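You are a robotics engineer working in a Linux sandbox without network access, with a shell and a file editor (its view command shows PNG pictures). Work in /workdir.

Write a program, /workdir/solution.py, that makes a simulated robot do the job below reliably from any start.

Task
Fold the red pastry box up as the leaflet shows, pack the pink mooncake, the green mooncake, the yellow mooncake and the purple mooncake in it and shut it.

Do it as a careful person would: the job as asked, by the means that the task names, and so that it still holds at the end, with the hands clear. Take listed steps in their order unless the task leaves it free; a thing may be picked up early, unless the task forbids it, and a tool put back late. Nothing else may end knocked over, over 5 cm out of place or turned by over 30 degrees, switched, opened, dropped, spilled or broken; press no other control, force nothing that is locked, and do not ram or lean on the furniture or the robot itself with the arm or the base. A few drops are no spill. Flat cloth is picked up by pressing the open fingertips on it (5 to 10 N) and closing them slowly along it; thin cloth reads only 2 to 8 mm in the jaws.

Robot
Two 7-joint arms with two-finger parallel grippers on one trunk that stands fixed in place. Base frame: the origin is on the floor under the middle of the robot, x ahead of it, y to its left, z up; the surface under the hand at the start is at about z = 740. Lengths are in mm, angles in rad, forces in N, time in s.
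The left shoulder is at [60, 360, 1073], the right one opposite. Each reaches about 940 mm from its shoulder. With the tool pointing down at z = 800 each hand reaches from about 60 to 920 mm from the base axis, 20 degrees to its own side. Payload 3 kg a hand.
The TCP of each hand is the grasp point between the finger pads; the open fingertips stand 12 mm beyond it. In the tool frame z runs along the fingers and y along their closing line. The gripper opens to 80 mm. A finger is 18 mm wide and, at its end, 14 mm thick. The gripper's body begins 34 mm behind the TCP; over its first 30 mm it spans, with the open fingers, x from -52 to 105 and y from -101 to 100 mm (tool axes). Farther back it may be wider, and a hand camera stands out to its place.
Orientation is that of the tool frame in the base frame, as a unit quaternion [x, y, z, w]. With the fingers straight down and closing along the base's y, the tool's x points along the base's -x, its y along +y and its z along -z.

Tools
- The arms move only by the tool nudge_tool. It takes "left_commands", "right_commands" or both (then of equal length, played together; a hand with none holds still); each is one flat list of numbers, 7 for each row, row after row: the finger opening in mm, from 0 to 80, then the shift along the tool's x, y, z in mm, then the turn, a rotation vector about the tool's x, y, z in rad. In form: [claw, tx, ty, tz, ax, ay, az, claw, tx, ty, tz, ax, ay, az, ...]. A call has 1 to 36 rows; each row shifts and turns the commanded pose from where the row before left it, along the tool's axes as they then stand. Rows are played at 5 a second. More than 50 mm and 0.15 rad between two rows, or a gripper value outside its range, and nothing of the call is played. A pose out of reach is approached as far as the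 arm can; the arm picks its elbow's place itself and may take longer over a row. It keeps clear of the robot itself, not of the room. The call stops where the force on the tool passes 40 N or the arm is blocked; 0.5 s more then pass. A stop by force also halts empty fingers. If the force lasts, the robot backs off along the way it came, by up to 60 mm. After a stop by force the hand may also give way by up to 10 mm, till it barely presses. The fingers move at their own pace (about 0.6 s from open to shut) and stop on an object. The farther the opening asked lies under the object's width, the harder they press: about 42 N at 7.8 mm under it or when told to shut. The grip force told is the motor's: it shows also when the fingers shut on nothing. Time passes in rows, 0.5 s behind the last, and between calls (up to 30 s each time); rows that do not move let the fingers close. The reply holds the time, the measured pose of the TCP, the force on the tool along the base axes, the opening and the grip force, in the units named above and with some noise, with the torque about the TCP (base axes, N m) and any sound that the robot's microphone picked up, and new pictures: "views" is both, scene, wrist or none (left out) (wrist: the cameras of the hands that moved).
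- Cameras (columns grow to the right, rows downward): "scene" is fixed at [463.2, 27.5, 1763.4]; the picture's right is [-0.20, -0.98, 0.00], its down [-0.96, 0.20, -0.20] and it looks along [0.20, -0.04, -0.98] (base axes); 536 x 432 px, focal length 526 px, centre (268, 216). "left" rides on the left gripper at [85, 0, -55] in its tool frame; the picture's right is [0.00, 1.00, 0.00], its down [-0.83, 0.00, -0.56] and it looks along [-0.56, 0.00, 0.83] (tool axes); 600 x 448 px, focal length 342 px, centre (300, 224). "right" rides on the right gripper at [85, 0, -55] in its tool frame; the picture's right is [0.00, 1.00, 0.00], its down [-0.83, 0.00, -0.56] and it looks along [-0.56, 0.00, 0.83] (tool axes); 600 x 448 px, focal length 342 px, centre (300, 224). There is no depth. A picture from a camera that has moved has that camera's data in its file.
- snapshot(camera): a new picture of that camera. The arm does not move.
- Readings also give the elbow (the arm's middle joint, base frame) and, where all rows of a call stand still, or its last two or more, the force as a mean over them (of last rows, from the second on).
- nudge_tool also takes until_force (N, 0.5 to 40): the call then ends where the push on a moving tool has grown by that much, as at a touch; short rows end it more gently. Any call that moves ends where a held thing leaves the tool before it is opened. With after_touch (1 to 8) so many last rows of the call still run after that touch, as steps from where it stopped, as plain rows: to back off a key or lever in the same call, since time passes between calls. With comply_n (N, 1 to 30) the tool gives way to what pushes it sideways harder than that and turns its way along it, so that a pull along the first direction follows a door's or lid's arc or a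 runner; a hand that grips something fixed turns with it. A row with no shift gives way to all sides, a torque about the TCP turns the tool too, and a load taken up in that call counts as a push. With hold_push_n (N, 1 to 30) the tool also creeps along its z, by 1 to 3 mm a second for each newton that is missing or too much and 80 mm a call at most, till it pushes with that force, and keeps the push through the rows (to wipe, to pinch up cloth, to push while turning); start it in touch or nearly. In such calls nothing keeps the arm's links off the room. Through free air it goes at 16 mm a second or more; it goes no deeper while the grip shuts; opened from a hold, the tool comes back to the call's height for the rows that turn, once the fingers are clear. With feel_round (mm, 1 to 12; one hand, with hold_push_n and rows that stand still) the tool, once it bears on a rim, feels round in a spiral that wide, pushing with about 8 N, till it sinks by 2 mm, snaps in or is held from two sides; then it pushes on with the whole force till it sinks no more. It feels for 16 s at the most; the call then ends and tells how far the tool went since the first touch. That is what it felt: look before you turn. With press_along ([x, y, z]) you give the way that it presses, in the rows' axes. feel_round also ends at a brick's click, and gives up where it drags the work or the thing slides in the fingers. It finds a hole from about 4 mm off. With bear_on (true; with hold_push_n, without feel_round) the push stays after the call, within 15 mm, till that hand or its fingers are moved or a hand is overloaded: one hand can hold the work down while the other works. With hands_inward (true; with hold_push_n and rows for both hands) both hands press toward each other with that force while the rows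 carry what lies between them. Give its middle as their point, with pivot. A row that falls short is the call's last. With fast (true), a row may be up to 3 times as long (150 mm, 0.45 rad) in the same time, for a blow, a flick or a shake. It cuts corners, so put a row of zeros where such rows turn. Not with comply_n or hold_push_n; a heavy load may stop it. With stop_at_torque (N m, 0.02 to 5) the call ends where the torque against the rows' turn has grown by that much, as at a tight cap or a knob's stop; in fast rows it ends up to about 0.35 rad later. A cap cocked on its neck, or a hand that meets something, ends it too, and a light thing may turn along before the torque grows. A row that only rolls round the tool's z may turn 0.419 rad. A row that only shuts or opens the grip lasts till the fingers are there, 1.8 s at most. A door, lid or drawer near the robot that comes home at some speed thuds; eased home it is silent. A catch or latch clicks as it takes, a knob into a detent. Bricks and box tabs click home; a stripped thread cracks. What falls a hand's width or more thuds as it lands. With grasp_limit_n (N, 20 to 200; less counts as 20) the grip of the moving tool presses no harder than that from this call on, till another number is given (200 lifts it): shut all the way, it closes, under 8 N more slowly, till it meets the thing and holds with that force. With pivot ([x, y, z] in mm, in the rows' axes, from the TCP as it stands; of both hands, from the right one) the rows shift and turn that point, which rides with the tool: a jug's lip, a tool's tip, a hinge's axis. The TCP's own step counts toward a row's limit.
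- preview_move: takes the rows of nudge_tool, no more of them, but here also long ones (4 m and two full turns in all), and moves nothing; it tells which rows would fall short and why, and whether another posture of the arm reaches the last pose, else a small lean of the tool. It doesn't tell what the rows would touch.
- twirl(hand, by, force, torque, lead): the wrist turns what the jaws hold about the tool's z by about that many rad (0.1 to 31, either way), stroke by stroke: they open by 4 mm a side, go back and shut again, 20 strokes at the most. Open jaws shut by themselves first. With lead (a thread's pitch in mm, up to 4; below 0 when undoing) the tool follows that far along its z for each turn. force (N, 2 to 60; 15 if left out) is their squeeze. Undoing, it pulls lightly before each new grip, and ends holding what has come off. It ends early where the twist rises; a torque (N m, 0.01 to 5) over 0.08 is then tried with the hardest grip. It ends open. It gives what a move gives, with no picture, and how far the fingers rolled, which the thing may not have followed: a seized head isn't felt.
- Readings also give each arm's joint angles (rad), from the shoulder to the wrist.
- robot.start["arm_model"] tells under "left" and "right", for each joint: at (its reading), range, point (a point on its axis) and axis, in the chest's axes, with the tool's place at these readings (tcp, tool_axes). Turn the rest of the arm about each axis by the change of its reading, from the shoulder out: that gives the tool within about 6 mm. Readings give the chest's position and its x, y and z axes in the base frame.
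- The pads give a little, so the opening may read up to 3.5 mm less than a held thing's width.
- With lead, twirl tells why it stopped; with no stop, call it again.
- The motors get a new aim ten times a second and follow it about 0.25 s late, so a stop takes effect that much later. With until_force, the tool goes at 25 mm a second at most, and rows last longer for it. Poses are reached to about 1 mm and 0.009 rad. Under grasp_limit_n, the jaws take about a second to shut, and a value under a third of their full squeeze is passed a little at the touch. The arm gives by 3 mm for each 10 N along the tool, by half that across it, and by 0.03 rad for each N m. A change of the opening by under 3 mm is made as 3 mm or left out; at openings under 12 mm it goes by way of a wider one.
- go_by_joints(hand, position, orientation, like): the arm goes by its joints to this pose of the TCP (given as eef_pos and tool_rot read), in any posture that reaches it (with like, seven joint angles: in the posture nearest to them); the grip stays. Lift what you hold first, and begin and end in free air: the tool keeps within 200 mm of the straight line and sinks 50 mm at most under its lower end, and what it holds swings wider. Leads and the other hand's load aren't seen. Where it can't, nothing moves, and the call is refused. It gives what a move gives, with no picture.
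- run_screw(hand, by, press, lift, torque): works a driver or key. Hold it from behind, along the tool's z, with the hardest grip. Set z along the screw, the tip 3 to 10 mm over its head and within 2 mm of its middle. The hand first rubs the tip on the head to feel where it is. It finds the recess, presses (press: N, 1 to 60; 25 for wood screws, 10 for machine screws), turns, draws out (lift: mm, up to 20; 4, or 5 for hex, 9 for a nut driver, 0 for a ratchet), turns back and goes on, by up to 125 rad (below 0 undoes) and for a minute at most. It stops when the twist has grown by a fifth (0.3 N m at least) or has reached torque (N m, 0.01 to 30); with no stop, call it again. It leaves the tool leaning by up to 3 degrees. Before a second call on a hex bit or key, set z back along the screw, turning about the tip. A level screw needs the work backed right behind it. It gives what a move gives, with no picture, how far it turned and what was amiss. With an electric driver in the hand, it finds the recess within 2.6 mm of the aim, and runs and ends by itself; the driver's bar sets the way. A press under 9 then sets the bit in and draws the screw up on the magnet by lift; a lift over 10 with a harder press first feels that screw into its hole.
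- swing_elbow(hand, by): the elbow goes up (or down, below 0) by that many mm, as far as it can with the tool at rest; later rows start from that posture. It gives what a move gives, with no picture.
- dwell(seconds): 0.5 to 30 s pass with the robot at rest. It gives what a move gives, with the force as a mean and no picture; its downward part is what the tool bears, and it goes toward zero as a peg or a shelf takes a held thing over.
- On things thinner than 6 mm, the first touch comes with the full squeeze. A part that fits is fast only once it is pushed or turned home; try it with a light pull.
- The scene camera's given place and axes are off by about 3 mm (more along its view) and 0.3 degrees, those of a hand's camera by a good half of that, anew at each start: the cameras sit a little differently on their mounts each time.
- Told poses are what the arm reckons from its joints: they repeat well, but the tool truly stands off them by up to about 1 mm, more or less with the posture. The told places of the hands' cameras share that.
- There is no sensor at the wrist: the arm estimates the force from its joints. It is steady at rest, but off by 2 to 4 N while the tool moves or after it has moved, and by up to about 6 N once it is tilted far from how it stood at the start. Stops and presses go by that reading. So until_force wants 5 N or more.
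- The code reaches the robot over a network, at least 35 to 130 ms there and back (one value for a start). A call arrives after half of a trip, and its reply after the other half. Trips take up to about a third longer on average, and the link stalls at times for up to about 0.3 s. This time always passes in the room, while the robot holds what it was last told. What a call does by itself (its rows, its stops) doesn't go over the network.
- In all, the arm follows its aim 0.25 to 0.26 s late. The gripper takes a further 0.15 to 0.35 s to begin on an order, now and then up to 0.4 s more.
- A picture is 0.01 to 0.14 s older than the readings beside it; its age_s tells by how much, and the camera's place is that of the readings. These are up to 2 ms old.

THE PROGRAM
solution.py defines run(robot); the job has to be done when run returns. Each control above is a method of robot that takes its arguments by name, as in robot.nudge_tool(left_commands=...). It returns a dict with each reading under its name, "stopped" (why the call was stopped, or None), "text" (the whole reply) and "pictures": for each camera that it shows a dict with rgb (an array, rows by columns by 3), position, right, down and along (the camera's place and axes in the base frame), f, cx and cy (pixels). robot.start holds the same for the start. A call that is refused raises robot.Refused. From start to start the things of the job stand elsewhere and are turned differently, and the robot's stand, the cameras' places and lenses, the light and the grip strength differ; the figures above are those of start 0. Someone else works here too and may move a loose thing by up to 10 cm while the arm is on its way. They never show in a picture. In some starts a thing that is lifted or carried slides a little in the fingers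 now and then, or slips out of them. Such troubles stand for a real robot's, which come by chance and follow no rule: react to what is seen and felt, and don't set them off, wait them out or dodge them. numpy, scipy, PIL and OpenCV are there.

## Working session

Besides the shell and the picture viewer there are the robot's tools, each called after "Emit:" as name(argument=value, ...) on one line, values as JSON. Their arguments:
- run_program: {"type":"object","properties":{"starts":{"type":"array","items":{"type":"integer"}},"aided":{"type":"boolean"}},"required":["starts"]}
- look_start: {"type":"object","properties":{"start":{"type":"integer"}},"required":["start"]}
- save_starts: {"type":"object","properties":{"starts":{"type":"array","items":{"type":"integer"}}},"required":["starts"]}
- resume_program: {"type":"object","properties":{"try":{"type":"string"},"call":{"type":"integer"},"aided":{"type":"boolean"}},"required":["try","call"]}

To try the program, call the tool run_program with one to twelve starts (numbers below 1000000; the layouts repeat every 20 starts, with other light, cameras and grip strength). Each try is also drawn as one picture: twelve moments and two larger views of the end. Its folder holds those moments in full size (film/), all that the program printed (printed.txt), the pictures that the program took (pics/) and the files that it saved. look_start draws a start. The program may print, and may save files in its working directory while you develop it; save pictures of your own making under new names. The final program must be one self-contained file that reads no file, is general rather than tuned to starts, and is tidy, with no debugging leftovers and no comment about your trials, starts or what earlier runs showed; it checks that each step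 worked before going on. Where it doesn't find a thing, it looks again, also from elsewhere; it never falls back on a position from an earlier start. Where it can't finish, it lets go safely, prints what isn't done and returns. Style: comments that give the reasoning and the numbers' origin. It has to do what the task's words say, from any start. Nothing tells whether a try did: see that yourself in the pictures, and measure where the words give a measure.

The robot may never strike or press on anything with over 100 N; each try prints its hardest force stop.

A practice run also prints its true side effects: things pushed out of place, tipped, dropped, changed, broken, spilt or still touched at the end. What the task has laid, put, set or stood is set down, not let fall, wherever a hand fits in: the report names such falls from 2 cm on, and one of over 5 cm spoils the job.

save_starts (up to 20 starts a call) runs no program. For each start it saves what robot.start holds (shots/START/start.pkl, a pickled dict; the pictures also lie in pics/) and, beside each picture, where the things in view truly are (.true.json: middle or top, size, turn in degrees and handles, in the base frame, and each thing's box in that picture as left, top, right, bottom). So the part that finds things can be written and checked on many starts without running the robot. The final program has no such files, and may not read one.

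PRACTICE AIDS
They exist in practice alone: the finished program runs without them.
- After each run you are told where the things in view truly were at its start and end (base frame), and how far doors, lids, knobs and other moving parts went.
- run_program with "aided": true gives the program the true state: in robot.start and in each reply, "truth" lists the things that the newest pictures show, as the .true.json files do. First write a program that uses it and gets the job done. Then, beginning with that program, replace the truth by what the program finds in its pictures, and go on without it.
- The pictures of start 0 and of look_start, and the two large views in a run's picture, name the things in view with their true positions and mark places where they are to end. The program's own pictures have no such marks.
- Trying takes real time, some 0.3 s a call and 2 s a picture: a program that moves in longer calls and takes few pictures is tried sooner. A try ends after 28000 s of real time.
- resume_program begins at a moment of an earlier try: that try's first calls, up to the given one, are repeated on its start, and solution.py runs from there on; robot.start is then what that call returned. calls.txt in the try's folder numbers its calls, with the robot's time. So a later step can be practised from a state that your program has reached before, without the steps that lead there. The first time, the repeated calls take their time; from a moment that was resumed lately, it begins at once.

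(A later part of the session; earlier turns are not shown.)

View /workdir/v/a.png

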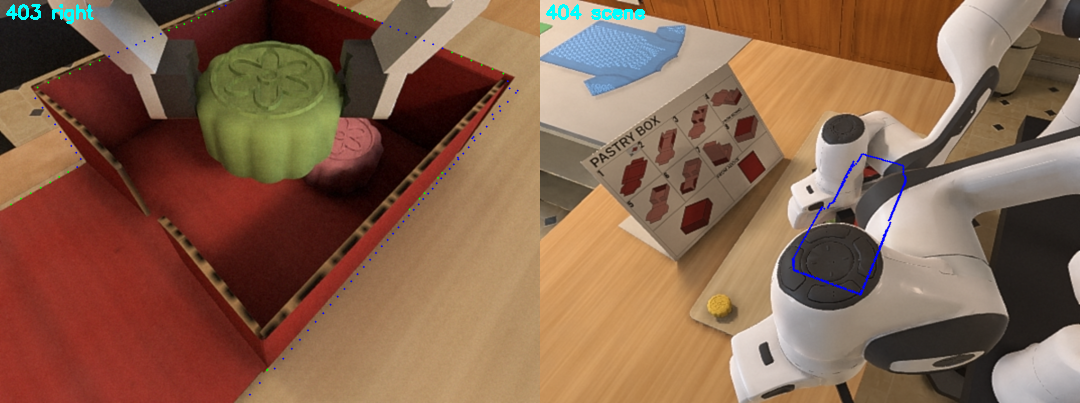

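```bash
cd /workdir && wc -l src/*.py box.py && cat src/f_pack.py
```

```text
   188 src/a_model.py
   328 src/b_vision.py
   203 src/c_rig.py
   111 src/d_plan.py
   507 src/e_job.py
   333 src/f_pack.py
  1670 box.py
  3340 total
    # --- packing

    def is_packed(self, colour):
        return (colour in self.cakes
                and np.abs(self.box.local(self.cakes[colour])[:2]).max() < SIDE_U - CAKE_RADIUS)

    def setting(self, hand, spot, z, w):
        """The pose over a spot in the tray.

        With the jaws on a diagonal the fingers find room in the corners and between the cakes.
        """
        poses = [self.box.pose((*spot, z), self.box.tool((u, v)), w) for u in (-1, 1) for v in (-1, 1)]
        return min(poses, key=lambda pose: abs(twist(hand, pose)))

    def free_spots(self, colour):
        taken = [self.box.local(self.cakes[c])[:2] for c in CAKES if c != colour and self.is_packed(c)]
        return [s for s in SPOTS if all(np.linalg.norm(s - t) > 2 * CAKE_RADIUS - 8 for t in taken)]

    def seek(self, colour):
        for u, v in ((-110, 200), (-200, 260), (-40, 280), (-110, 140)):
            if colour in self.overview(u=u, v=v):
                return
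        raise Trouble(f"the {colour} mooncake is not to be seen")

    def grasp_for(self, colour):
        """The hand that gets at the cake and the tray best, its pose round the cake, and its room."""
        cake = self.cakes[colour]
        axis, others = cake_seat(self.board, cake)[1], [p for c, p in self.cakes.items() if c != colour]
        options = []
        for hand in HANDS:
            room, pose = plan_grasp(hand, cake, axis, self.box, self.leaflet, others)
            farthest = max(stretch(hand, p, -Z) for p in (pose.p, self.box.point(0, 0, 30)))
            options.append((room - max(farthest - LONGEST_STRETCH, 0) - farthest / 20, hand, pose, room))
        return max(options, key=lambda option: option[0])[1:]

    def pick(self, colour, hand, pose):
        """Close in on the cake by sight, grip it lightly and lift it."""
        rig = self.rig
        other = HANDS[1 - HANDS.index(hand)]
        side = 1 if other == "left" else -1
        rig.travel({other: self.parked(other, side * max(side * pose.p[1], side * self.box.origin[1]))})
        for height in (80, 35, 35, 35):
            rig.travel({hand: Pose(pose.p + height * Z, *pose[1:])}, clear=70 if height > 35 else 0)
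            cake, before = self.sighting([rig.view(hand)], colour), self.cakes[colour]
            if cake is None:
                raise Trouble(f"the {colour} mooncake is not where it was")
            self.cakes[colour] = cake
            moved = np.linalg.norm(cake - before)
            if moved > 8:
                raise Trouble(f"the {colour} mooncake has moved")
            pose = Pose(cake + TIP * Z, *pose[1:])
            if height == 35 and moved < 3:
                break
        rig.move(hand, pose, step=4, until_force=7)
        if not self.grip_softly(hand, pose):
            raise Trouble(f"the fingers get no hold on the {colour} mooncake")
        self.carrier, self.taken_at = hand, pose
        rig.move(hand, rig.raised(hand, CARRY_Z), step=15)
        self.check_held(colour)

    def grip_softly(self, hand, pose):
        """Find an opening that holds the cake at this pose without denting it, and lift it by 14.

        A cake weighs half a newton and dents at 7, and the jaws press with 20 once they are asked
        for 1 mm less than they meet.  So the opening comes down by 0.3 at a time, each time from
        53, since a shorter stroke isn't made as asked.  A cake that is met askew is 48.6 wide.
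        """
        rig, w, touches = self.rig, 48.6, 0
        while w > 42 and touches < 7:
            rig.move(hand, pose._replace(w=53))
            rig.move(hand, pose._replace(w=w))
            force = rig.steady_squeeze(hand)
            touches += bool(touches or force > 0.7)
            # The first touch may be one finger's alone, which only moves the cake to the middle.
            if (1.8 if touches < 2 else 0.9) < force < 7:
                # By 14 the pads would leave a cake that stays behind, and it couldn't fall far.
                rig.move(hand, Pose(pose.p + 14 * Z, pose.R, w), step=3)
                if rig.steady_squeeze(hand) > 0.7:
                    return True
                rig.move(hand, rig.aim[hand]._replace(w=CAKE_OPEN))
                rig.move(hand, pose, step=4, until_force=7)
            w += 0.45 if force >= 7 else -0.3
        rig.move(hand, pose)
        return False

    def check_held(self, colour):
        """See that the cake fills its place between the fingers; returns the picture."""
        rig, hand = self.rig, self.carrier
        view, (p, R, _) = rig.view(hand), rig.measured(hand)
        due = np.zeros(view.size, np.uint8)
        cv2.fillConvexPoly(due, cv2.convexHull(np.int32(cake_silhouette(view, p + TIP * R[:, 2]))), 1)
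        if view.shows(colour)[due > 0].mean() < 0.4:
            self.carrier = None
            raise Trouble(f"the {colour} mooncake is not in the hand")
        return view

    def set_down(self, pose):
        """Lower the cake to this pose, let it go and rise."""
        rig, hand = self.rig, self.carrier
        p, R, w = pose._replace(w=rig.aim[hand].w)
        rig.move(hand, Pose(p + (rig.aim[hand].p - p) * Z, R, w), Pose(p + 10 * Z, R, w), step=12)
        rig.move(hand, Pose(p - 0.5 * Z, R, w), step=3)
        rig.move(hand, Pose(p - 0.5 * Z, R, pose.w))
        self.carrier = None
        rig.move(hand, rig.raised(hand, 90), step=15)

    def pack(self, colour):
        rig = self.rig
        if not self.carrier:
            self.seek(colour)
            hand, pose, room = self.grasp_for(colour)
            # One that has slipped into the tray is set down anew, if the fingers fit round it.
            if self.is_packed(colour) and room < 0:
                return
            self.pick(colour, hand, pose)
        hand, spots = self.carrier, self.free_spots(colour)
        if not spots:
            raise Trouble("the tray has no free place")
        # Each hand fills its own end of the tray first.
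        spot = min(spots, key=lambda s: s[1] * (-1 if hand == self.box.rear else 1) - s[0] / 10)
        rig.travel({hand: self.setting(hand, spot, CARRY_Z, rig.aim[hand].w)}, clear=CARRY_Z)
        # The cake hides much of the box now, so this look only counts if the box has been moved.
        before = self.box
        self.refit([self.check_held(colour), rig.view("scene")])
        if np.linalg.norm(self.box.origin - before.origin) < 7:
            self.box = before
        self.set_down(self.setting(hand, spot, CARD + CAKE_HEIGHT / 2, 54))
        self.seek(colour)
        if not self.is_packed(colour):
            raise Trouble(f"the {colour} mooncake is not in the box")

    def check_packing(self):
        """Every cake's place was noted anew after the last one went in; any stray is packed again."""
        for colour in CAKES:
            if not self.is_packed(colour):
                self.pack(colour)

    # --- shutting

    def behind_lid(self, v, z, lean):
        """Shut fingers behind the lid, by the edge of their tips that points to the tray."""
        return self.box.pose((0, v, z), self.box.tool((0, 1), (0, lean)), 0, (-FINGER_HALF, 0, TIP))

    def clamp(self, ajar, gap=0.3):
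        """One fingertip behind the back wall, 47 high, and the other one, 80 away, on the lid."""
        heel, way = np.array([END_V + 1.5 + gap, 47.0]), np.array([-cos(ajar), sin(ajar)])
        off = on_lid(ajar, 0) - heel
        toe = on_lid(ajar, -off @ way + np.sqrt((off @ way) ** 2 - off @ off + 80 ** 2))
        return self.by_front_finger(toe, np.degrees(np.arctan2(toe[1] - heel[1], heel[0] - toe[0])), 80)

    def room_to_pack_and_shut(self):
        def poses():
            rear, front = self.box.rear, self.box.front
            return ([(h, self.setting(h, s, 14, 54)) for h in HANDS for s in SPOTS]
                    + [(front, self.wall_hold(30)), (front, self.rim_hold()), (rear, self.behind_lid(290, 35, 38)),
                       (rear, self.by_front_finger((10, 56), 8, 80)),
                       (rear, self.by_front_finger((20, 110), 45, 80))])

        self.make_room(poses)

    def wall_hold(self, w=0, z=43):
        """The front hand round the near wall's rim, leaning out of the other hand's way."""
        return self.box.pose((-SIDE_U, -25, z), self.box.tool((0, -1), (0, -46)), w, (0, 0, 6))

    def back_wall(self):
        """Break the back wall's crease in, lifting the lid by its near wing; the lid then stays ajar."""
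        rig = self.rig

        def at(angle, w, r=124):
            # The grip lies r from the crease and 27 up the wing.  The wrist turns along only half
            # way, or it would meet the other arm.
            place = (2 - WING_U, END_V + r * cos(angle) - 27 * sin(angle),
                     1.5 + r * sin(angle) + 27 * cos(angle))
            return self.box.pose(place, self.box.tool((0, 1), (0, -angle / 2)), w, (0, 0, 3))

        rear, front, now = self.box.rear, self.box.front, self.box.angles["back wall"]
        # The crease is stiff enough to tip the whole tray up, so the tray is held down beside it.
        rig.travel({front: self.wall_hold(30), rear: at(now, 24, 123)}, clear=100)
        rig.pinch(front)
        rig.move(front, self.wall_hold(z=37), step=2)
        rig.pinch(rear)
        rig.move(rear, *[at(a, 0) for a in np.linspace(now, 54, 15)])
        rig.dwell(3)
        rig.move(rear, at(54, 20))
        rig.move(rear, at(54, 20, 170))
        rig.travel({rear: self.lookout(rear)})
        rig.unpinch(front)
        self.expect({"back wall": 15})
        self.overview(creases=["back wall"])
        if self.box.angles["back wall"] < 10:
            raise Trouble("the back wall does not stay up")

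    def raise_lid(self):
        """Feel for the lid's end from behind, push the back wall upright and the lid over."""
        rig, hand = self.rig, self.box.rear
        # The fingertip passes 23 under the lid's end; lower than at 16 the camera meets the board.
        seen = max(self.box.angles["back wall"], 16)
        first, z = END_V + (WALL + LID) * cos(seen) + 8, (WALL + LID) * sin(seen) - 22
        rig.travel({hand: self.behind_lid(310, 170, 10)})
        rig.travel({hand: self.behind_lid(first + 2.5, z, 38)}, clear=0)
        # A low lid is pushed end on and holds the finger back; a higher one just rides up on it.
        for v in np.arange(first, first - 28, -2.5):
            rig.move(hand, self.behind_lid(v, z, 38))
            held_back = rig.give(hand) @ self.box.v
            if held_back > 1.5:
                break
        # The end touches the finger's slanting back, `up` from its tip and 207.5 from the crease.
        tip, finger = np.array([v + held_back - END_V, z - 1.5]), np.array([sin(38), cos(38)])
        up = -tip @ finger + np.sqrt((tip @ finger) ** 2 - tip @ tip + 207.5 ** 2)
        start = np.degrees(np.arctan2(*(tip + up * finger)[::-1]))

        def at(wall, bend, r, lean):
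            """The fingertip r along the lid, the back wall at `wall` and the lid bent by `bend`."""
            lid = wall + bend
            slope = max(lid, 90 - lean)
            return self.behind_lid(
                END_V + WALL * cos(wall) + LID * cos(lid) + 1.5 * sin(lid) - (LID - r) * cos(slope),
                1.5 + WALL * sin(wall) + LID * sin(lid) - 1.5 * cos(lid) - (LID - r) * sin(slope), lean)

        rig.move(hand, *[at(a, min(8, a - start + 3), np.interp(a, [start, max(start, 60), 88], [LID - up, 128, 96]),
                            np.interp(a, [45, 75], [38, 48])) for a in np.linspace(start, 90, 16)[1:]])
        self.expect({"back wall": 50, "lid": 25})
        rig.move(hand, *[at(90, bend, 96, np.interp(bend, [20, 50], [48, 40])) for bend in range(11, 51, 3)])
        # The hand leans less than the lid while it opens, so that one finger passes over the crease.
        rig.move(hand, self.by_front_finger(on_lid(40, 87), 40, 0))
        rig.move(hand, *[self.by_front_finger(on_lid(40, 87 - 3 * k), 40 - 1.6 * k, 16 * k)
                         for k in (1, 2, 3, 4, 5, 5)])
        rig.move(hand, *[self.clamp(*how) for how in ((40, 6), (40, 4), (38, 2), (35, 1.5), (33, 1))], step=5)

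    def catch_lid(self):
        """Come from behind with open jaws and sweep a lid that has sprung open into the clamp."""
        hand, (p, R, w) = self.box.rear, self.clamp(33, 1)
        # In the clamp the gripper's body reaches to v = -14.
        behind = self.box.shape()["lid"][:, 1].max() + 40
        self.rig.travel({hand: Pose(p + behind * self.box.v, R, w)}, clear=150)
        self.rig.move(hand, Pose(p, R, w), step=5)

    def lower_lid(self):
        """One finger presses the lid down, its mate keeps the back wall up; the other hand tucks the flap."""
        rig, box, clamp = self.rig, self.box, self.clamp
        rear, front = box.rear, box.front

        def tucking(v, z):
            return box.pose((0, v, z), box.tool((0, -1), (0, -38)), 60, (-FINGER_HALF, 0, TIP))

        rig.move(front, self.rim_hold(61), tucking(-100, 80), tucking(-112, 90), step=10)
        rig.move(rear, *[clamp(ajar) for ajar in np.linspace(31, 20, 6)])
        # At 20 the flap's end hangs just over the front wall: it is pushed in and goes down behind it.
        rig.move(front, tucking(-85, 88), tucking(-65, 84), step=4)
        rig.play({front: [tucking(-65 - 0.65 * k, 84 - 3.1 * k) for k in range(1, 6)],
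                  rear: [clamp(20 - 1.3 * k) for k in range(1, 6)]})
        rig.move(rear, clamp(12), clamp(10.5), clamp(9.5))
        rig.move(front, tucking(-82, 72), tucking(-115, 85), step=6)
        rig.move(rear, *[clamp(ajar) for ajar in np.linspace(8, -1.8, 8)])
        rig.dwell(4)
        rig.move(rear, clamp(0, 2), clamp(3, 4), step=2)
        rig.move(rear, rig.raised(rear, 75), step=5)

    def shut(self):
        self.pin(self.box.front, self.rim_hold, 22)
        if self.box.angles["lid"] < 15:
            self.raise_lid()
        else:
            self.catch_lid()
        self.lower_lid()
        self.expect({"back wall": 88, "lid": 92, "flap": 87})
        self.rig.dwell(5)
        self.look(HANDS, ["lid"])
        if self.box.angles["lid"] < 85:
            self.expect({"flap": 74})
            raise Trouble("the lid does not stay shut")

    # --- the whole

    def let_go(self):
        """Take both hands off the work, last the one that holds it down.  A cake stays held."""
        rig = self.rig
        for hand in sorted(HANDS, key=lambda h: rig.force(h)[2]):
            with suppress(Trouble):
                rig.withdraw(hand, CARRY_Z if hand == self.carrier else 120)

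    def give_up(self):
        """Put a cake that is still held back where it was taken, and clear the hands."""
        with suppress(Trouble):
            if self.carrier:
                p, R, _ = self.taken_at
                self.rig.travel({self.carrier: Pose(p + 70 * Z, R, self.rig.aim[self.carrier].w)})
                self.set_down(self.taken_at)
        with suppress(Trouble):
            self.rig.travel({h: self.parked(h) for h in HANDS}, clear=120)

    def steps(self):
        """Each step's name, what does it, and the creases that a mishap in it leaves in doubt."""
        yield "looking the table over", self.survey, []
        for side, name in SIDE_NAME.items():
            yield f"the {name} side wall", partial(self.side_wall, side), [f"{name} wall"]
        for end, name in ((-1, "front"), (1, "back")):
            yield f"the {name} ears", partial(self.ears, end), [f"near {name} ear", f"far {name} ear"]
        yield "the front wall", self.front_wall, ["front wall"]
        yield "setting the back ears", self.set_back_ears, []
        for side, name in SIDE_NAME.items():
            yield f"the {name} lid wing", partial(self.wing, side), [f"{name} wing"]
        yield "the lid's flap", self.lid_flap, ["flap"]
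        yield "placing the box for packing", self.room_to_pack_and_shut, []
        for colour in CAKES:
            yield f"packing the {colour} mooncake", partial(self.pack, colour), []
        yield "checking the mooncakes", self.check_packing, []
        yield "the back wall", self.back_wall, ["back wall"]
        yield "shutting the lid", self.shut, ["back wall"]

    def attempt(self, name, step, creases):
        """Do a step; after a mishap it starts again, with a fresh look at how things stand."""
        for mishaps in range(4):
            try:
                if mishaps and creases:
                    self.refit(self.side_views() + self.top_views(), creases)
                step()
                return True
            except Trouble as trouble:
                print(f"{name}: {trouble}")
                self.let_go()
        return False


def run(robot):
    job = Job(robot)
    steps = list(job.steps())
    for done, step in enumerate(steps):
        if not job.attempt(*step):
            job.give_up()
            print("Not done:", ", ".join(name for name, *_ in steps[done:]))
            return
    print("The box is folded, packed and shut.")
```

```bash
cd /workdir && cat src/a_model.py src/b_vision.py
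```

```text
"""Fold the red pastry box, pack the four mooncakes in it and shut it.

Lengths are in mm, forces in N and angles in degrees unless a name says otherwise.

Most places are given in the box's frame: its origin lies on the board under the middle of the
box's floor, u runs across the blank away from the robot, v along it toward the lid, z up.  The
hand on the lid's side is the "rear" hand, the other one the "front" hand.  As a rule one hand
holds the card down while the other folds it.
"""
from collections import namedtuple
from contextlib import suppress
from functools import partial

import cv2
import numpy as np
from scipy.spatial import cKDTree
from scipy.spatial.transform import Rotation

HANDS = ("left", "right")
CAKES = ("pink", "green", "yellow", "purple")
Z = np.array([0.0, 0.0, 1.0])

# The room: the task gives the table's height, the rest is the size of the things on it.
TABLE_Z = 740.0
BOARD_Z = 749.0
BOARD_HALF = np.array([160.0, 380.0])
CAKE_RADIUS, CAKE_HEIGHT = 23.5, 22.0
CARD = 3.0
LEAFLET_HALF, LEAFLET_HEIGHT, LEAFLET_SLOPE = 210.0, 265.0, 0.51  # an A3 sheet that leans back by 27

# The gripper, from the robot's description: the tips stand 12 beyond the TCP, and a finger is 18
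# wide and, pad included, 13.5 thick at its tip.
TIP, FINGER_HALF, FINGER = 12.0, 9.0, 13.5
SHOULDER = {"left": np.array([60.0, 360.0, 1073.0]), "right": np.array([60.0, -360.0, 1073.0])}
# The arm gives 3 mm for 10 N along the tool; pads and card add a little.
STIFFNESS = 2.6
# The lightest grip on offer.  It holds card well, and lets it slide in the jaws at some 25 N.
CARD_GRIP, NO_GRIP_LIMIT = 20.0, 200.0


class Trouble(Exception):
    """Something that keeps the present step from being finished."""


def sin(degrees):
    return np.sin(np.radians(degrees))


def cos(degrees):
    return np.cos(np.radians(degrees))


def unit(vector):
    return np.asarray(vector, float) / np.linalg.norm(vector)


def turned(rotvec_rad):
    return Rotation.from_rotvec(np.asarray(rotvec_rad, float)).as_matrix()


def turn_between(first, second):
    """The rotation vector (rad, in the first one's axes) from one orientation to another."""
    return Rotation.from_matrix(first.T @ second).as_rotvec()


def wrapped(degrees):
    return (degrees + 180) % 360 - 180


def pointing_down(toward_camera):
    """The tool's axes with the fingers straight down and the camera on the given side."""
    x = unit(toward_camera)
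    return np.column_stack([x, np.cross(-Z, x), -Z])


# ----------------------------------------------------------------------------------- the blank

Panel = namedtuple("Panel", "parent hinge outward outline")
Pose = namedtuple("Pose", "p R w")  # the TCP, the tool's axes and the opening

# The blank's creases and lengths, measured on its outline.
SIDE_U, WALL = 76.5, 53.0
EAR_V = 78.3
END_V = 81.5
INNER_END_V = -192.0
LID_V, LID = 134.7, 153.0
FLAP_V, FLAP = 287.6, 43.4
WING_U, WING = 72.0, 43.0
RIM = WALL + 1.5


def blank_panels():
    """Each panel with its parent, a point of its crease, the way it extends, and its outline."""
    def strip(half, v0, v1):
        return [(-half, v0), (half, v0), (half, v1), (-half, v1)]

    panels = {
        "floor": Panel(None, None, None, strip(SIDE_U, -END_V, END_V)),
        "front wall": Panel("floor", (0, -END_V), (0, -1), strip(77.5, -134.5, -END_V)),
        "wall top": Panel("front wall", (0, -134.5), (0, -1), strip(74, -141.3, -134.5)),
        "inner wall": Panel("wall top", (0, -141.3), (0, -1),
                            [(-70.7, -191.7), (70.7, -191.7), (74, -141.3), (-74, -141.3)]),
        "back wall": Panel("floor", (0, END_V), (0, 1), strip(77.5, END_V, LID_V)),
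        "lid": Panel("back wall", (0, LID_V), (0, 1), strip(72.5, LID_V, FLAP_V)),
        "flap": Panel("lid", (0, FLAP_V), (0, 1),
                      [(-67, FLAP_V), (67, FLAP_V), (55.5, 331.7), (-55.5, 331.7)]),
    }
    wall = [(SIDE_U, -79), (129.6, -79), (129.6, 79), (SIDE_U, 79)]
    ear = [(80, EAR_V), (127.3, EAR_V), (127.3, 118), (117, 137.6), (80, 137.6)]
    wing = [(WING_U, 141), (84.3, 146), (95, 156), (106.7, 172.7), (116.5, 192), (116.7, 263),
            (WING_U, 281)]
    for side, s in (("near", -1), ("far", 1)):
        panels[f"{side} wall"] = Panel("floor", (s * SIDE_U, 0), (s, 0),
                                       [(s * u, v) for u, v in wall])
        panels[f"{side} wing"] = Panel("lid", (s * WING_U, 0), (s, 0),
                                       [(s * u, v) for u, v in wing])
        for end, e in (("front", -1), ("back", 1)):
            panels[f"{side} {end} ear"] = Panel(f"{side} wall", (0, e * EAR_V), (0, e),
                                                [(s * u, e * v) for u, v in ear])
    return panels


PANELS = blank_panels()
CREASES = [name for name, panel in PANELS.items() if panel.parent]
SLABS = {name: np.array([(u, v, z) for z in (0, CARD) for u, v in panel.outline], float)
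         for name, panel in PANELS.items()}
SIDE_NAME = {-1: "near", 1: "far"}


class Frame:
    """A frame on the board: its origin, and the heading of its v axis in the base frame."""

    def __init__(self, x, y, heading):
        self.place = np.array([x, y, heading], float)
        self.origin = np.array([x, y, BOARD_Z])
        self.v = np.array([cos(heading), sin(heading), 0.0])
        self.u = np.cross(self.v, Z) * (1 if self.v[1] > 0 else -1)
        self.axes = np.array([self.u, self.v, Z])

    def way(self, u, v, z=0.0):
        return np.array([u, v, z]) @ self.axes

    def point(self, u, v, z=0.0):
        return self.origin + self.way(u, v, z)

    def local(self, points):
        return (np.asarray(points) - self.origin) @ self.axes.T


class Box(Frame):
    """The box's place and the angles of its creases (0 is flat)."""

    def __init__(self, x, y, heading, angles=None):
        super().__init__(x, y, heading)
        self.angles = dict(angles or dict.fromkeys(CREASES, 0.0))
        self.rear, self.front = HANDS if self.v[1] > 0 else HANDS[::-1]

    def folded(self, angles):
        return Box(*self.place, {**self.angles, **angles})

    def shape(self):
        """The corners of every panel, in the box's frame."""
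        moves, corners = {None: (np.eye(3), np.zeros(3))}, {}
        for name, panel in PANELS.items():
            R, t = moves[panel.parent]
            if panel.parent:
                out, angle = np.array([*panel.outward, 0.0]), self.angles[name]
                hinge = np.array([*panel.hinge, CARD / 2])
                fold = (np.eye(3) + (cos(angle) - 1) * (np.outer(out, out) + np.outer(Z, Z))
                        + sin(angle) * (np.outer(Z, out) - np.outer(out, Z)))
                R, t = R @ fold, t + R @ (hinge - fold @ hinge)
            moves[name] = R, t
            corners[name] = SLABS[name] @ R.T + t
        return corners

    def corners(self):
        """The corners of every panel, in the base frame."""
        return [self.origin + c @ self.axes for c in self.shape().values()]

    def tool(self, camera, lean=(0, 0)):
        """The tool's axes, fingers down: its camera toward (u, v), its wrist leant to (u, v)."""
        return turned(np.radians(np.cross(Z, self.way(*lean)))) @ pointing_down(self.way(*camera))

    def pose(self, place, R, w=0.0, at=(0, 0, TIP)):
        """The pose that puts the tool's point `at` on the box's point `place`."""
        return Pose(self.point(*place) - R @ np.array(at, float), R, w)


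# -------------------------------------------------------------------------------------- seeing

# Colours as (ln R/G, ln G/B), which shade and exposure leave alone.  A camera's cast shifts all
# of them by up to 0.07; the nearest two lie 0.23 apart.
COLOURS = {"card": (1.04, 0.22), "board": (0.18, 0.32), "table": (0.31, 0.51), "grey": (0.05, 0.07),
           "pink": (0.50, 0.02), "green": (-0.10, 0.61), "yellow": (0.24, 0.90),
           "purple": (0.32, -0.28)}
CARD_EDGE = 0.57  # ln R/G of a pixel that is half card and half board
# A camera's "mount" says how it is off: its place (mm) and its axes (rad) as it sees them, and
# the x and y by which its arm's reckoning is off.  The spreads are from the robot's description.
MOUNT_SPREAD = {"scene": [3, 3, 6] + [0.005] * 3 + [0.01] * 2,
                **dict.fromkeys(HANDS, [1.7] * 3 + [0.003] * 3 + [0.7] * 2)}


class View:
    """A picture with its camera and the colours of its pixels."""

    def __init__(self, camera, picture, mount):
        self.camera, self.mount = camera, mount
        self.eye = np.array(picture["position"], float)
        self.axes = np.array([picture[k] for k in ("right", "down", "along")], float)
        self.f = picture["f"]
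        self.centre = np.array([picture["cx"], picture["cy"]]) - 0.5
        rgb = cv2.GaussianBlur(np.asarray(picture["rgb"], np.float32), (0, 0), 0.7)
        log = np.log(rgb + 2)
        self.chroma = log[..., :2] - log[..., 1:]
        off = np.stack([np.linalg.norm(self.chroma - np.float32(c), axis=2)
                        for c in COLOURS.values()])
        # Very dark pixels have no colour to speak of.
        self.kind = np.where(rgb.max(axis=2) > 28, off.argmin(axis=0), list(COLOURS).index("grey"))
        self.size = self.kind.shape

    def shows(self, *colours):
        return np.isin(self.kind, [list(COLOURS).index(c) for c in colours])

    def project(self, points, mount=None):
        mount = self.mount if mount is None else mount
        q = (np.asarray(points) - self.eye - [*mount[6:], 0]) @ self.axes.T
        q = q + mount[:3] + np.cross(mount[3:6], q)
        return self.centre + self.f * q[..., :2] / np.maximum(q[..., 2:], 15)

    def at_height(self, pixels, z):
        """The points at height z that these pixels show."""
        q = (np.asarray(pixels, float) - self.centre) / self.f
        q = np.concatenate([q, np.ones_like(q[..., :1])], axis=-1)
        rays = (q - np.cross(self.mount[3:6], q)) @ self.axes
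        eye = self.eye + [*self.mount[6:], 0] - self.mount[:3] @ self.axes
        return eye + rays * (z - eye[2]) / np.minimum(rays[..., 2:], -1e-3)

    def silhouette(self, bodies):
        mask = np.zeros(self.size, np.uint8)
        for points in bodies:
            hull = cv2.convexHull(np.round(self.project(points) * 8).astype(np.int32))
            cv2.fillConvexPoly(mask, hull, 1, shift=3)
        return mask


def sample(image, pixels):
    """The image's values at these pixels (rows by columns by 2); 0 outside it."""
    pixels = np.asarray(pixels, np.float32)
    return cv2.remap(np.asarray(image, np.float32), pixels[..., 0], pixels[..., 1], cv2.INTER_LINEAR)


def ground(middle, half, cell):
    """A square grid of points on the board's plane; its rows run along x."""
    steps = np.arange(-half, half + 1) * cell
    x, y = np.meshgrid(middle[0] + steps, middle[1] + steps, indexing="ij")
    return np.dstack([x, y, np.full_like(x, BOARD_Z)])


def best_match(maps, templates, headings, grid):
    """The place and heading where the templates agree best with the maps, and how well."""
    best = (-np.inf,)
    for heading in headings:
        shapes = templates(heading)
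        score = sum(cv2.matchTemplate(m, t, cv2.TM_CCORR) for m, t in zip(maps, shapes))
        if score.max() > best[0]:
            row, column = np.unravel_index(score.argmax(), score.shape)
            half = len(shapes[0]) // 2
            best = (score.max(), *grid[row + half, column + half, :2], heading)
    return best[1:]


def search_box(views, guess, shift, headings):
    """The box's rough place, up to `shift` from the guess, by its shadow on the board's plane."""
    cell, half = 4.0, 100
    grid = ground(guess.origin, half + int(shift / cell), cell)
    maps = [sample(1.0 * v.shows("card") - v.shows("board", "table"), v.project(grid))
            for v in views]

    def templates(heading):
        corners = Box(*guess.place[:2], heading, guess.angles).corners()
        shadows = []
        for view in views:
            shadow = np.zeros((2 * half + 1,) * 2, np.float32)
            for c in corners:
                cast = view.eye + (c - view.eye) * (BOARD_Z - view.eye[2]) / (c[:, 2:] - view.eye[2])
                cells = (cast - guess.origin)[:, 1::-1] / cell + half
                cv2.fillConvexPoly(shadow, cv2.convexHull(np.round(cells).astype(np.int32)), 1)
            shadows.append(shadow)
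        return shadows

    return Box(*best_match(maps, templates, headings, grid), guess.angles)


def outline_points(view, box):
    """Points every 5 mm along the red silhouette, each a share of the way between two corners.

    The card's cut edges are brown, so of each panel only the face toward the camera counts.
    """
    corners, faces, first = box.corners(), [], 0
    for points in corners:
        count = len(points) // 2
        upper = (view.eye - points[0]) @ (points[count] - points[0]) > 0
        faces.append(first + upper * count + np.arange(count))
        first += 2 * count
    every = np.vstack(corners)
    pixels = view.project(every)
    ends, shares, normals = [], [], []
    for face in faces:
        hull = face[cv2.convexHull(np.float32(pixels[face]), returnPoints=False)[:, 0]]
        for a, b in zip(hull, np.roll(hull, 1)):
            count = int(np.linalg.norm(every[a] - every[b]) / 5)
            along = pixels[b] - pixels[a]
            if count and np.linalg.norm(along) > 3:
                normal = unit([along[1], -along[0]])
                outward = pixels[a] + pixels[b] - 2 * pixels[face].mean(axis=0)
                ends += [(a, b)] * count
                shares += list((np.arange(count) + 0.5) / count)
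                normals += [normal if normal @ outward >= 0 else -normal] * count
    ends, shares, normals = np.array(ends), np.array(shares)[:, None], np.array(normals)
    pixels = view.project(every[ends[:, 0]] * (1 - shares) + every[ends[:, 1]] * shares)
    beside = pixels[:, None] + normals[:, None] * np.array([2.0, 4.5])[:, None]
    free = (sample(1 - view.silhouette(every[face] for face in faces), beside) > 0.9).all(axis=1)
    return ends[free], shares[free], normals[free], pixels[free]


def card_edges(view, pixels, normals, reach):
    """How far along its normal each pixel is from where card gives way to wood; else nan."""
    steps = np.arange(-reach - 3, reach + 3.5, 0.5)
    lines = pixels[:, None] + normals[:, None] * steps[:, None]
    red = sample(view.chroma[..., 0], lines) - CARD_EDGE
    wood = sample(view.shows("board", "table"), lines) > 0.5
    a, b = red[:, 6:-7], red[:, 7:-6]
    edge = (a > 0) & (b <= 0) & (red[:, 2:-11] > 0.1) & wood[:, 13:]
    offsets = np.where(edge, steps[6:-7] + 0.5 * a / np.maximum(a - b, 1e-6), np.inf)
    nearest = offsets[np.arange(len(pixels)), np.abs(offsets).argmin(axis=1)]
    return np.where(np.isfinite(nearest), nearest, np.nan)


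def fit_box(views, box, creases=(), calibrate=False):
    """Fit the box's silhouette to the card's edges in the pictures.

    The box's place and the named creases are free; with `calibrate` so are the cameras' mounts,
    which the views share with all later ones.  Returns the box and the number of edge points
    that agree with it.
    """
    mounts = {v.camera: v.mount for v in views} if calibrate else {}
    count = 3 + len(creases)
    start = np.concatenate([box.place, [box.angles[c] for c in creases], np.zeros(8 * len(mounts))])
    spread = np.concatenate([[50, 50, 20], [8] * len(creases), *[MOUNT_SPREAD[c] for c in mounts]])

    def unpack(x):
        return (Box(*x[:3], {**box.angles, **dict(zip(creases, x[3:count]))}),
                dict(zip(mounts, x[count:].reshape(-1, 8))))

    def predicted(x, found):
        model, own = unpack(x)
        every = np.vstack(model.corners())
        return np.concatenate([
            (view.project(every[ends[:, 0]] * (1 - shares) + every[ends[:, 1]] * shares,
                          own.get(view.camera)) * normals).sum(axis=1)
            for view, ends, shares, normals in found])

    x, agreeing = start.copy(), 0
    for reach in (14, 12, 9, 6, 4, 3, 3):
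        found, misses = [], []
        for view in views:
            ends, shares, normals, pixels = outline_points(view, unpack(x)[0])
            if len(pixels):
                offsets = card_edges(view, pixels, normals, reach)
                seen = ~np.isnan(offsets)
                found.append((view, ends[seen], shares[seen], normals[seen]))
                misses += list(offsets[seen])
        if len(misses) < 30:
            return box, 0
        misses, now = np.array(misses), predicted(x, found)
        slopes = np.column_stack([(predicted(x + nudge, found) - now) * 100
                                  for nudge in np.diag(spread / 100)])
        # Neighbouring points share their errors, so each counts as if it were good to 1.5 pixels.
        weights = 1 / (1 + (misses / (reach / 3)) ** 2) / 1.5 ** 2
        x = x + spread * np.linalg.solve(slopes.T * weights @ slopes + np.eye(len(x)),
                                         slopes.T @ (weights * misses) - (x - start) / spread)
        for camera, mount in unpack(x)[1].items():
            mounts[camera][:] = mount
        agreeing = int((np.abs(misses) < 1.5).sum())
    return unpack(x)[0], agreeing


def states(crease):
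    """The ways in which a crease may stand, together with the creases that it carries."""
    # A carried crease is only bent once its wall has been upright, and a wall that has been
    # upright rests at 40 or more.
    if crease == "front wall":
        names = crease, "wall top", "inner wall"
        tops = (0, 0), (20, 5), (38, 5), (52, 15), (52, 40), (52, 62)
        rows = [(a, *top) for a in range(0, 89, 4) for top in tops[:1 if a < 40 else None]] + [(90,) * 3]
    elif crease == "back wall":
        names = crease, "lid"
        rows = [(a, lid) for a in range(0, 89, 4) for lid in range(0, 1 if a < 40 else 91, 10)]
    else:
        names, rows = [crease], [[a] for a in range(-70 if crease.endswith(" ear") else 0, 125, 4)]
    return [dict(zip(names, row)) for row in rows]


def likeliest(views, box, crease):
    """The box with this crease so that its silhouette covers most card and least wood."""
    maps = [1.0 * v.shows("card") - v.shows("board", "table") for v in views]

    def merit(state):
        corners = box.folded(state).corners()
        # Among states that the pictures can't tell apart, the one nearest to the model's is taken.
        return (sum(m[v.silhouette(corners) > 0].sum() for v, m in zip(views, maps))
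                - 3 * sum(abs(angle - box.angles[c]) for c, angle in state.items()))

    return box.folded(max(states(crease), key=merit))


def find_board(views, box):
    """The board: the pale oblong on the orange table, somewhere under the blank."""
    cell, half = 3.0, 150
    grid = ground(box.point(0, 70), half + 50, cell)
    pale = np.zeros(grid.shape[:2], np.float32)
    for view in views:
        pixels = view.project(grid)
        wood = sample(view.shows("board", "table"), pixels) > 0.99
        if wood.sum() > 2000:
            # Parting the two woods in each picture by itself takes its colour cast out.
            tint = sample(view.chroma.sum(axis=2), pixels)
            level = np.mean(np.percentile(tint[wood], [8, 70]))
            pale += wood * np.clip((level - tint) / 0.08, -1, 1)

    def templates(heading):
        frame = Frame(*box.point(0, 70)[:2], heading)
        out = (np.abs(frame.local(ground(frame.origin, half, cell))[..., :2]) - BOARD_HALF).max(axis=2)
        return [np.float32(np.clip(-out / cell, -1, 1) * (np.abs(out) < 20))]

    heading = box.place[2]
    for turns in (np.arange(-36, 37, 2), np.arange(-2, 2.1, 0.4)):
        x, y, heading = best_match([pale], templates, heading + turns, grid)
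    return Frame(x, y, heading)


def find_leaflet(views, board):
    """The middle of the leaflet's foot: the sheet hides the table that shows all round it."""
    heights, along = np.arange(15, 170, 30), np.arange(-180, 181, 40)
    sheet, table = [], []
    for inset, points in ((-7, sheet), (7, table)):
        points += [(h * LEAFLET_SLOPE, s * (LEAFLET_HALF + inset), h) for h in heights for s in (-1, 1)]
        points += [(-inset * LEAFLET_SLOPE, v, 7) if inset < 0 else (-inset, v, 0) for v in along]
    probes = np.array(sheet + table) + [0, 0, TABLE_Z - BOARD_Z]
    u, v = np.meshgrid(BOARD_HALF[0] + np.arange(10, 160, 4), np.arange(-300, 301, 5))
    feet = board.origin + u.reshape(-1, 1) * board.u + v.reshape(-1, 1) * board.v
    best = (-np.inf,)
    for heading in board.place[2] + np.arange(-20, 21, 2):
        points, score = feet[:, None] + probes @ Frame(0, 0, heading).axes, 0
        for view in views:
            pixels = view.project(points)
            orange = sample(cv2.blur(np.float32(view.shows("table")), (5, 5)), pixels)
            other = sample(cv2.blur(np.float32(~view.shows("table")), (5, 5)), pixels)
            score = score + (orange[:, len(sheet):] * other[:, :len(sheet)]).sum(axis=1)
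        if score.max() > best[0]:
            best = (score.max(), *feet[score.argmax(), :2], heading)
    if best[0] < len(sheet) / 2:  # not seen: keep as far from it as if it stood at the board's edge
        return Frame(*board.point(BOARD_HALF[0] + 25, 0)[:2], board.place[2])
    return Frame(*best[1:])


def cake_seat(board, place):
    """How a cake rests at this place: the height of its middle, and the axis it tips about.

    One whose middle is beyond the board's edge leans from that edge down to the table.
    """
    local = board.local(place)[:2]
    beyond = np.abs(local) - BOARD_HALF
    edge = beyond.argmax()
    height = np.interp(beyond[edge], [0, 20, 26, 30], [0, -4, -5, TABLE_Z - BOARD_Z])
    tips = -6 < beyond[edge] < 30
    return BOARD_Z + CAKE_HEIGHT / 2 + height, board.axes[1 - edge] if tips else None


def cake_silhouette(view, middle, up=Z):
    ring = np.arange(0, 360, 15)
    across = unit(np.cross(up, [0.6, 0.8, 0.0]))
    rim = CAKE_RADIUS * (np.outer(cos(ring), across) + np.outer(sin(ring), np.cross(up, across)))
    return view.project(np.vstack([middle + rim + up * s * CAKE_HEIGHT / 2 for s in (-1, 1)]))


def find_cake(view, colour, board, leaflet, height_at):
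    """Where this picture shows the cake's middle and what share of it is in sight; else None."""
    mask = cv2.morphologyEx(view.shows(colour).astype(np.uint8), cv2.MORPH_OPEN, np.ones((3, 3)))
    # The leaflet's drawings have pink in them.
    sheet = np.array([leaflet.point(h * LEAFLET_SLOPE, v, h + TABLE_Z - BOARD_Z)
                      for h in np.linspace(22, LEAFLET_HEIGHT, 6)
                      for v in np.linspace(-LEAFLET_HALF, LEAFLET_HALF, 12)])
    sheet = sheet[(sheet - view.eye) @ view.axes[2] > 30]
    if len(sheet) > 2:
        mask &= 1 - view.silhouette([sheet])
    best = None
    for contour in cv2.findContours(mask, cv2.RETR_EXTERNAL, cv2.CHAIN_APPROX_SIMPLE)[0]:
        if cv2.contourArea(contour) < 60:
            continue
        seen = cv2.moments(cv2.convexHull(contour))
        target = np.array([seen["m10"], seen["m01"]]) / seen["m00"]
        middle, aim = view.at_height(target, BOARD_Z + CAKE_HEIGHT / 2), target
        if (np.abs(board.local(middle)[:2]) - BOARD_HALF).max() > 220:
            continue
        # In perspective a silhouette's centroid lies a little off the middle's picture.
        for _ in range(3):
            middle = view.at_height(aim, height_at(middle))
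            due = cv2.moments(cv2.convexHull(np.float32(cake_silhouette(view, middle))))
            aim = aim + target - np.array([due["m10"], due["m01"]]) / due["m00"]
        share = (cv2.contourArea(contour) + cv2.arcLength(contour, True) / 2) / due["m00"]
        if 0.3 < share < 1.4 and (best is None or abs(share - 1) < abs(best[1] - 1)):
            best = middle, share
    return best
```

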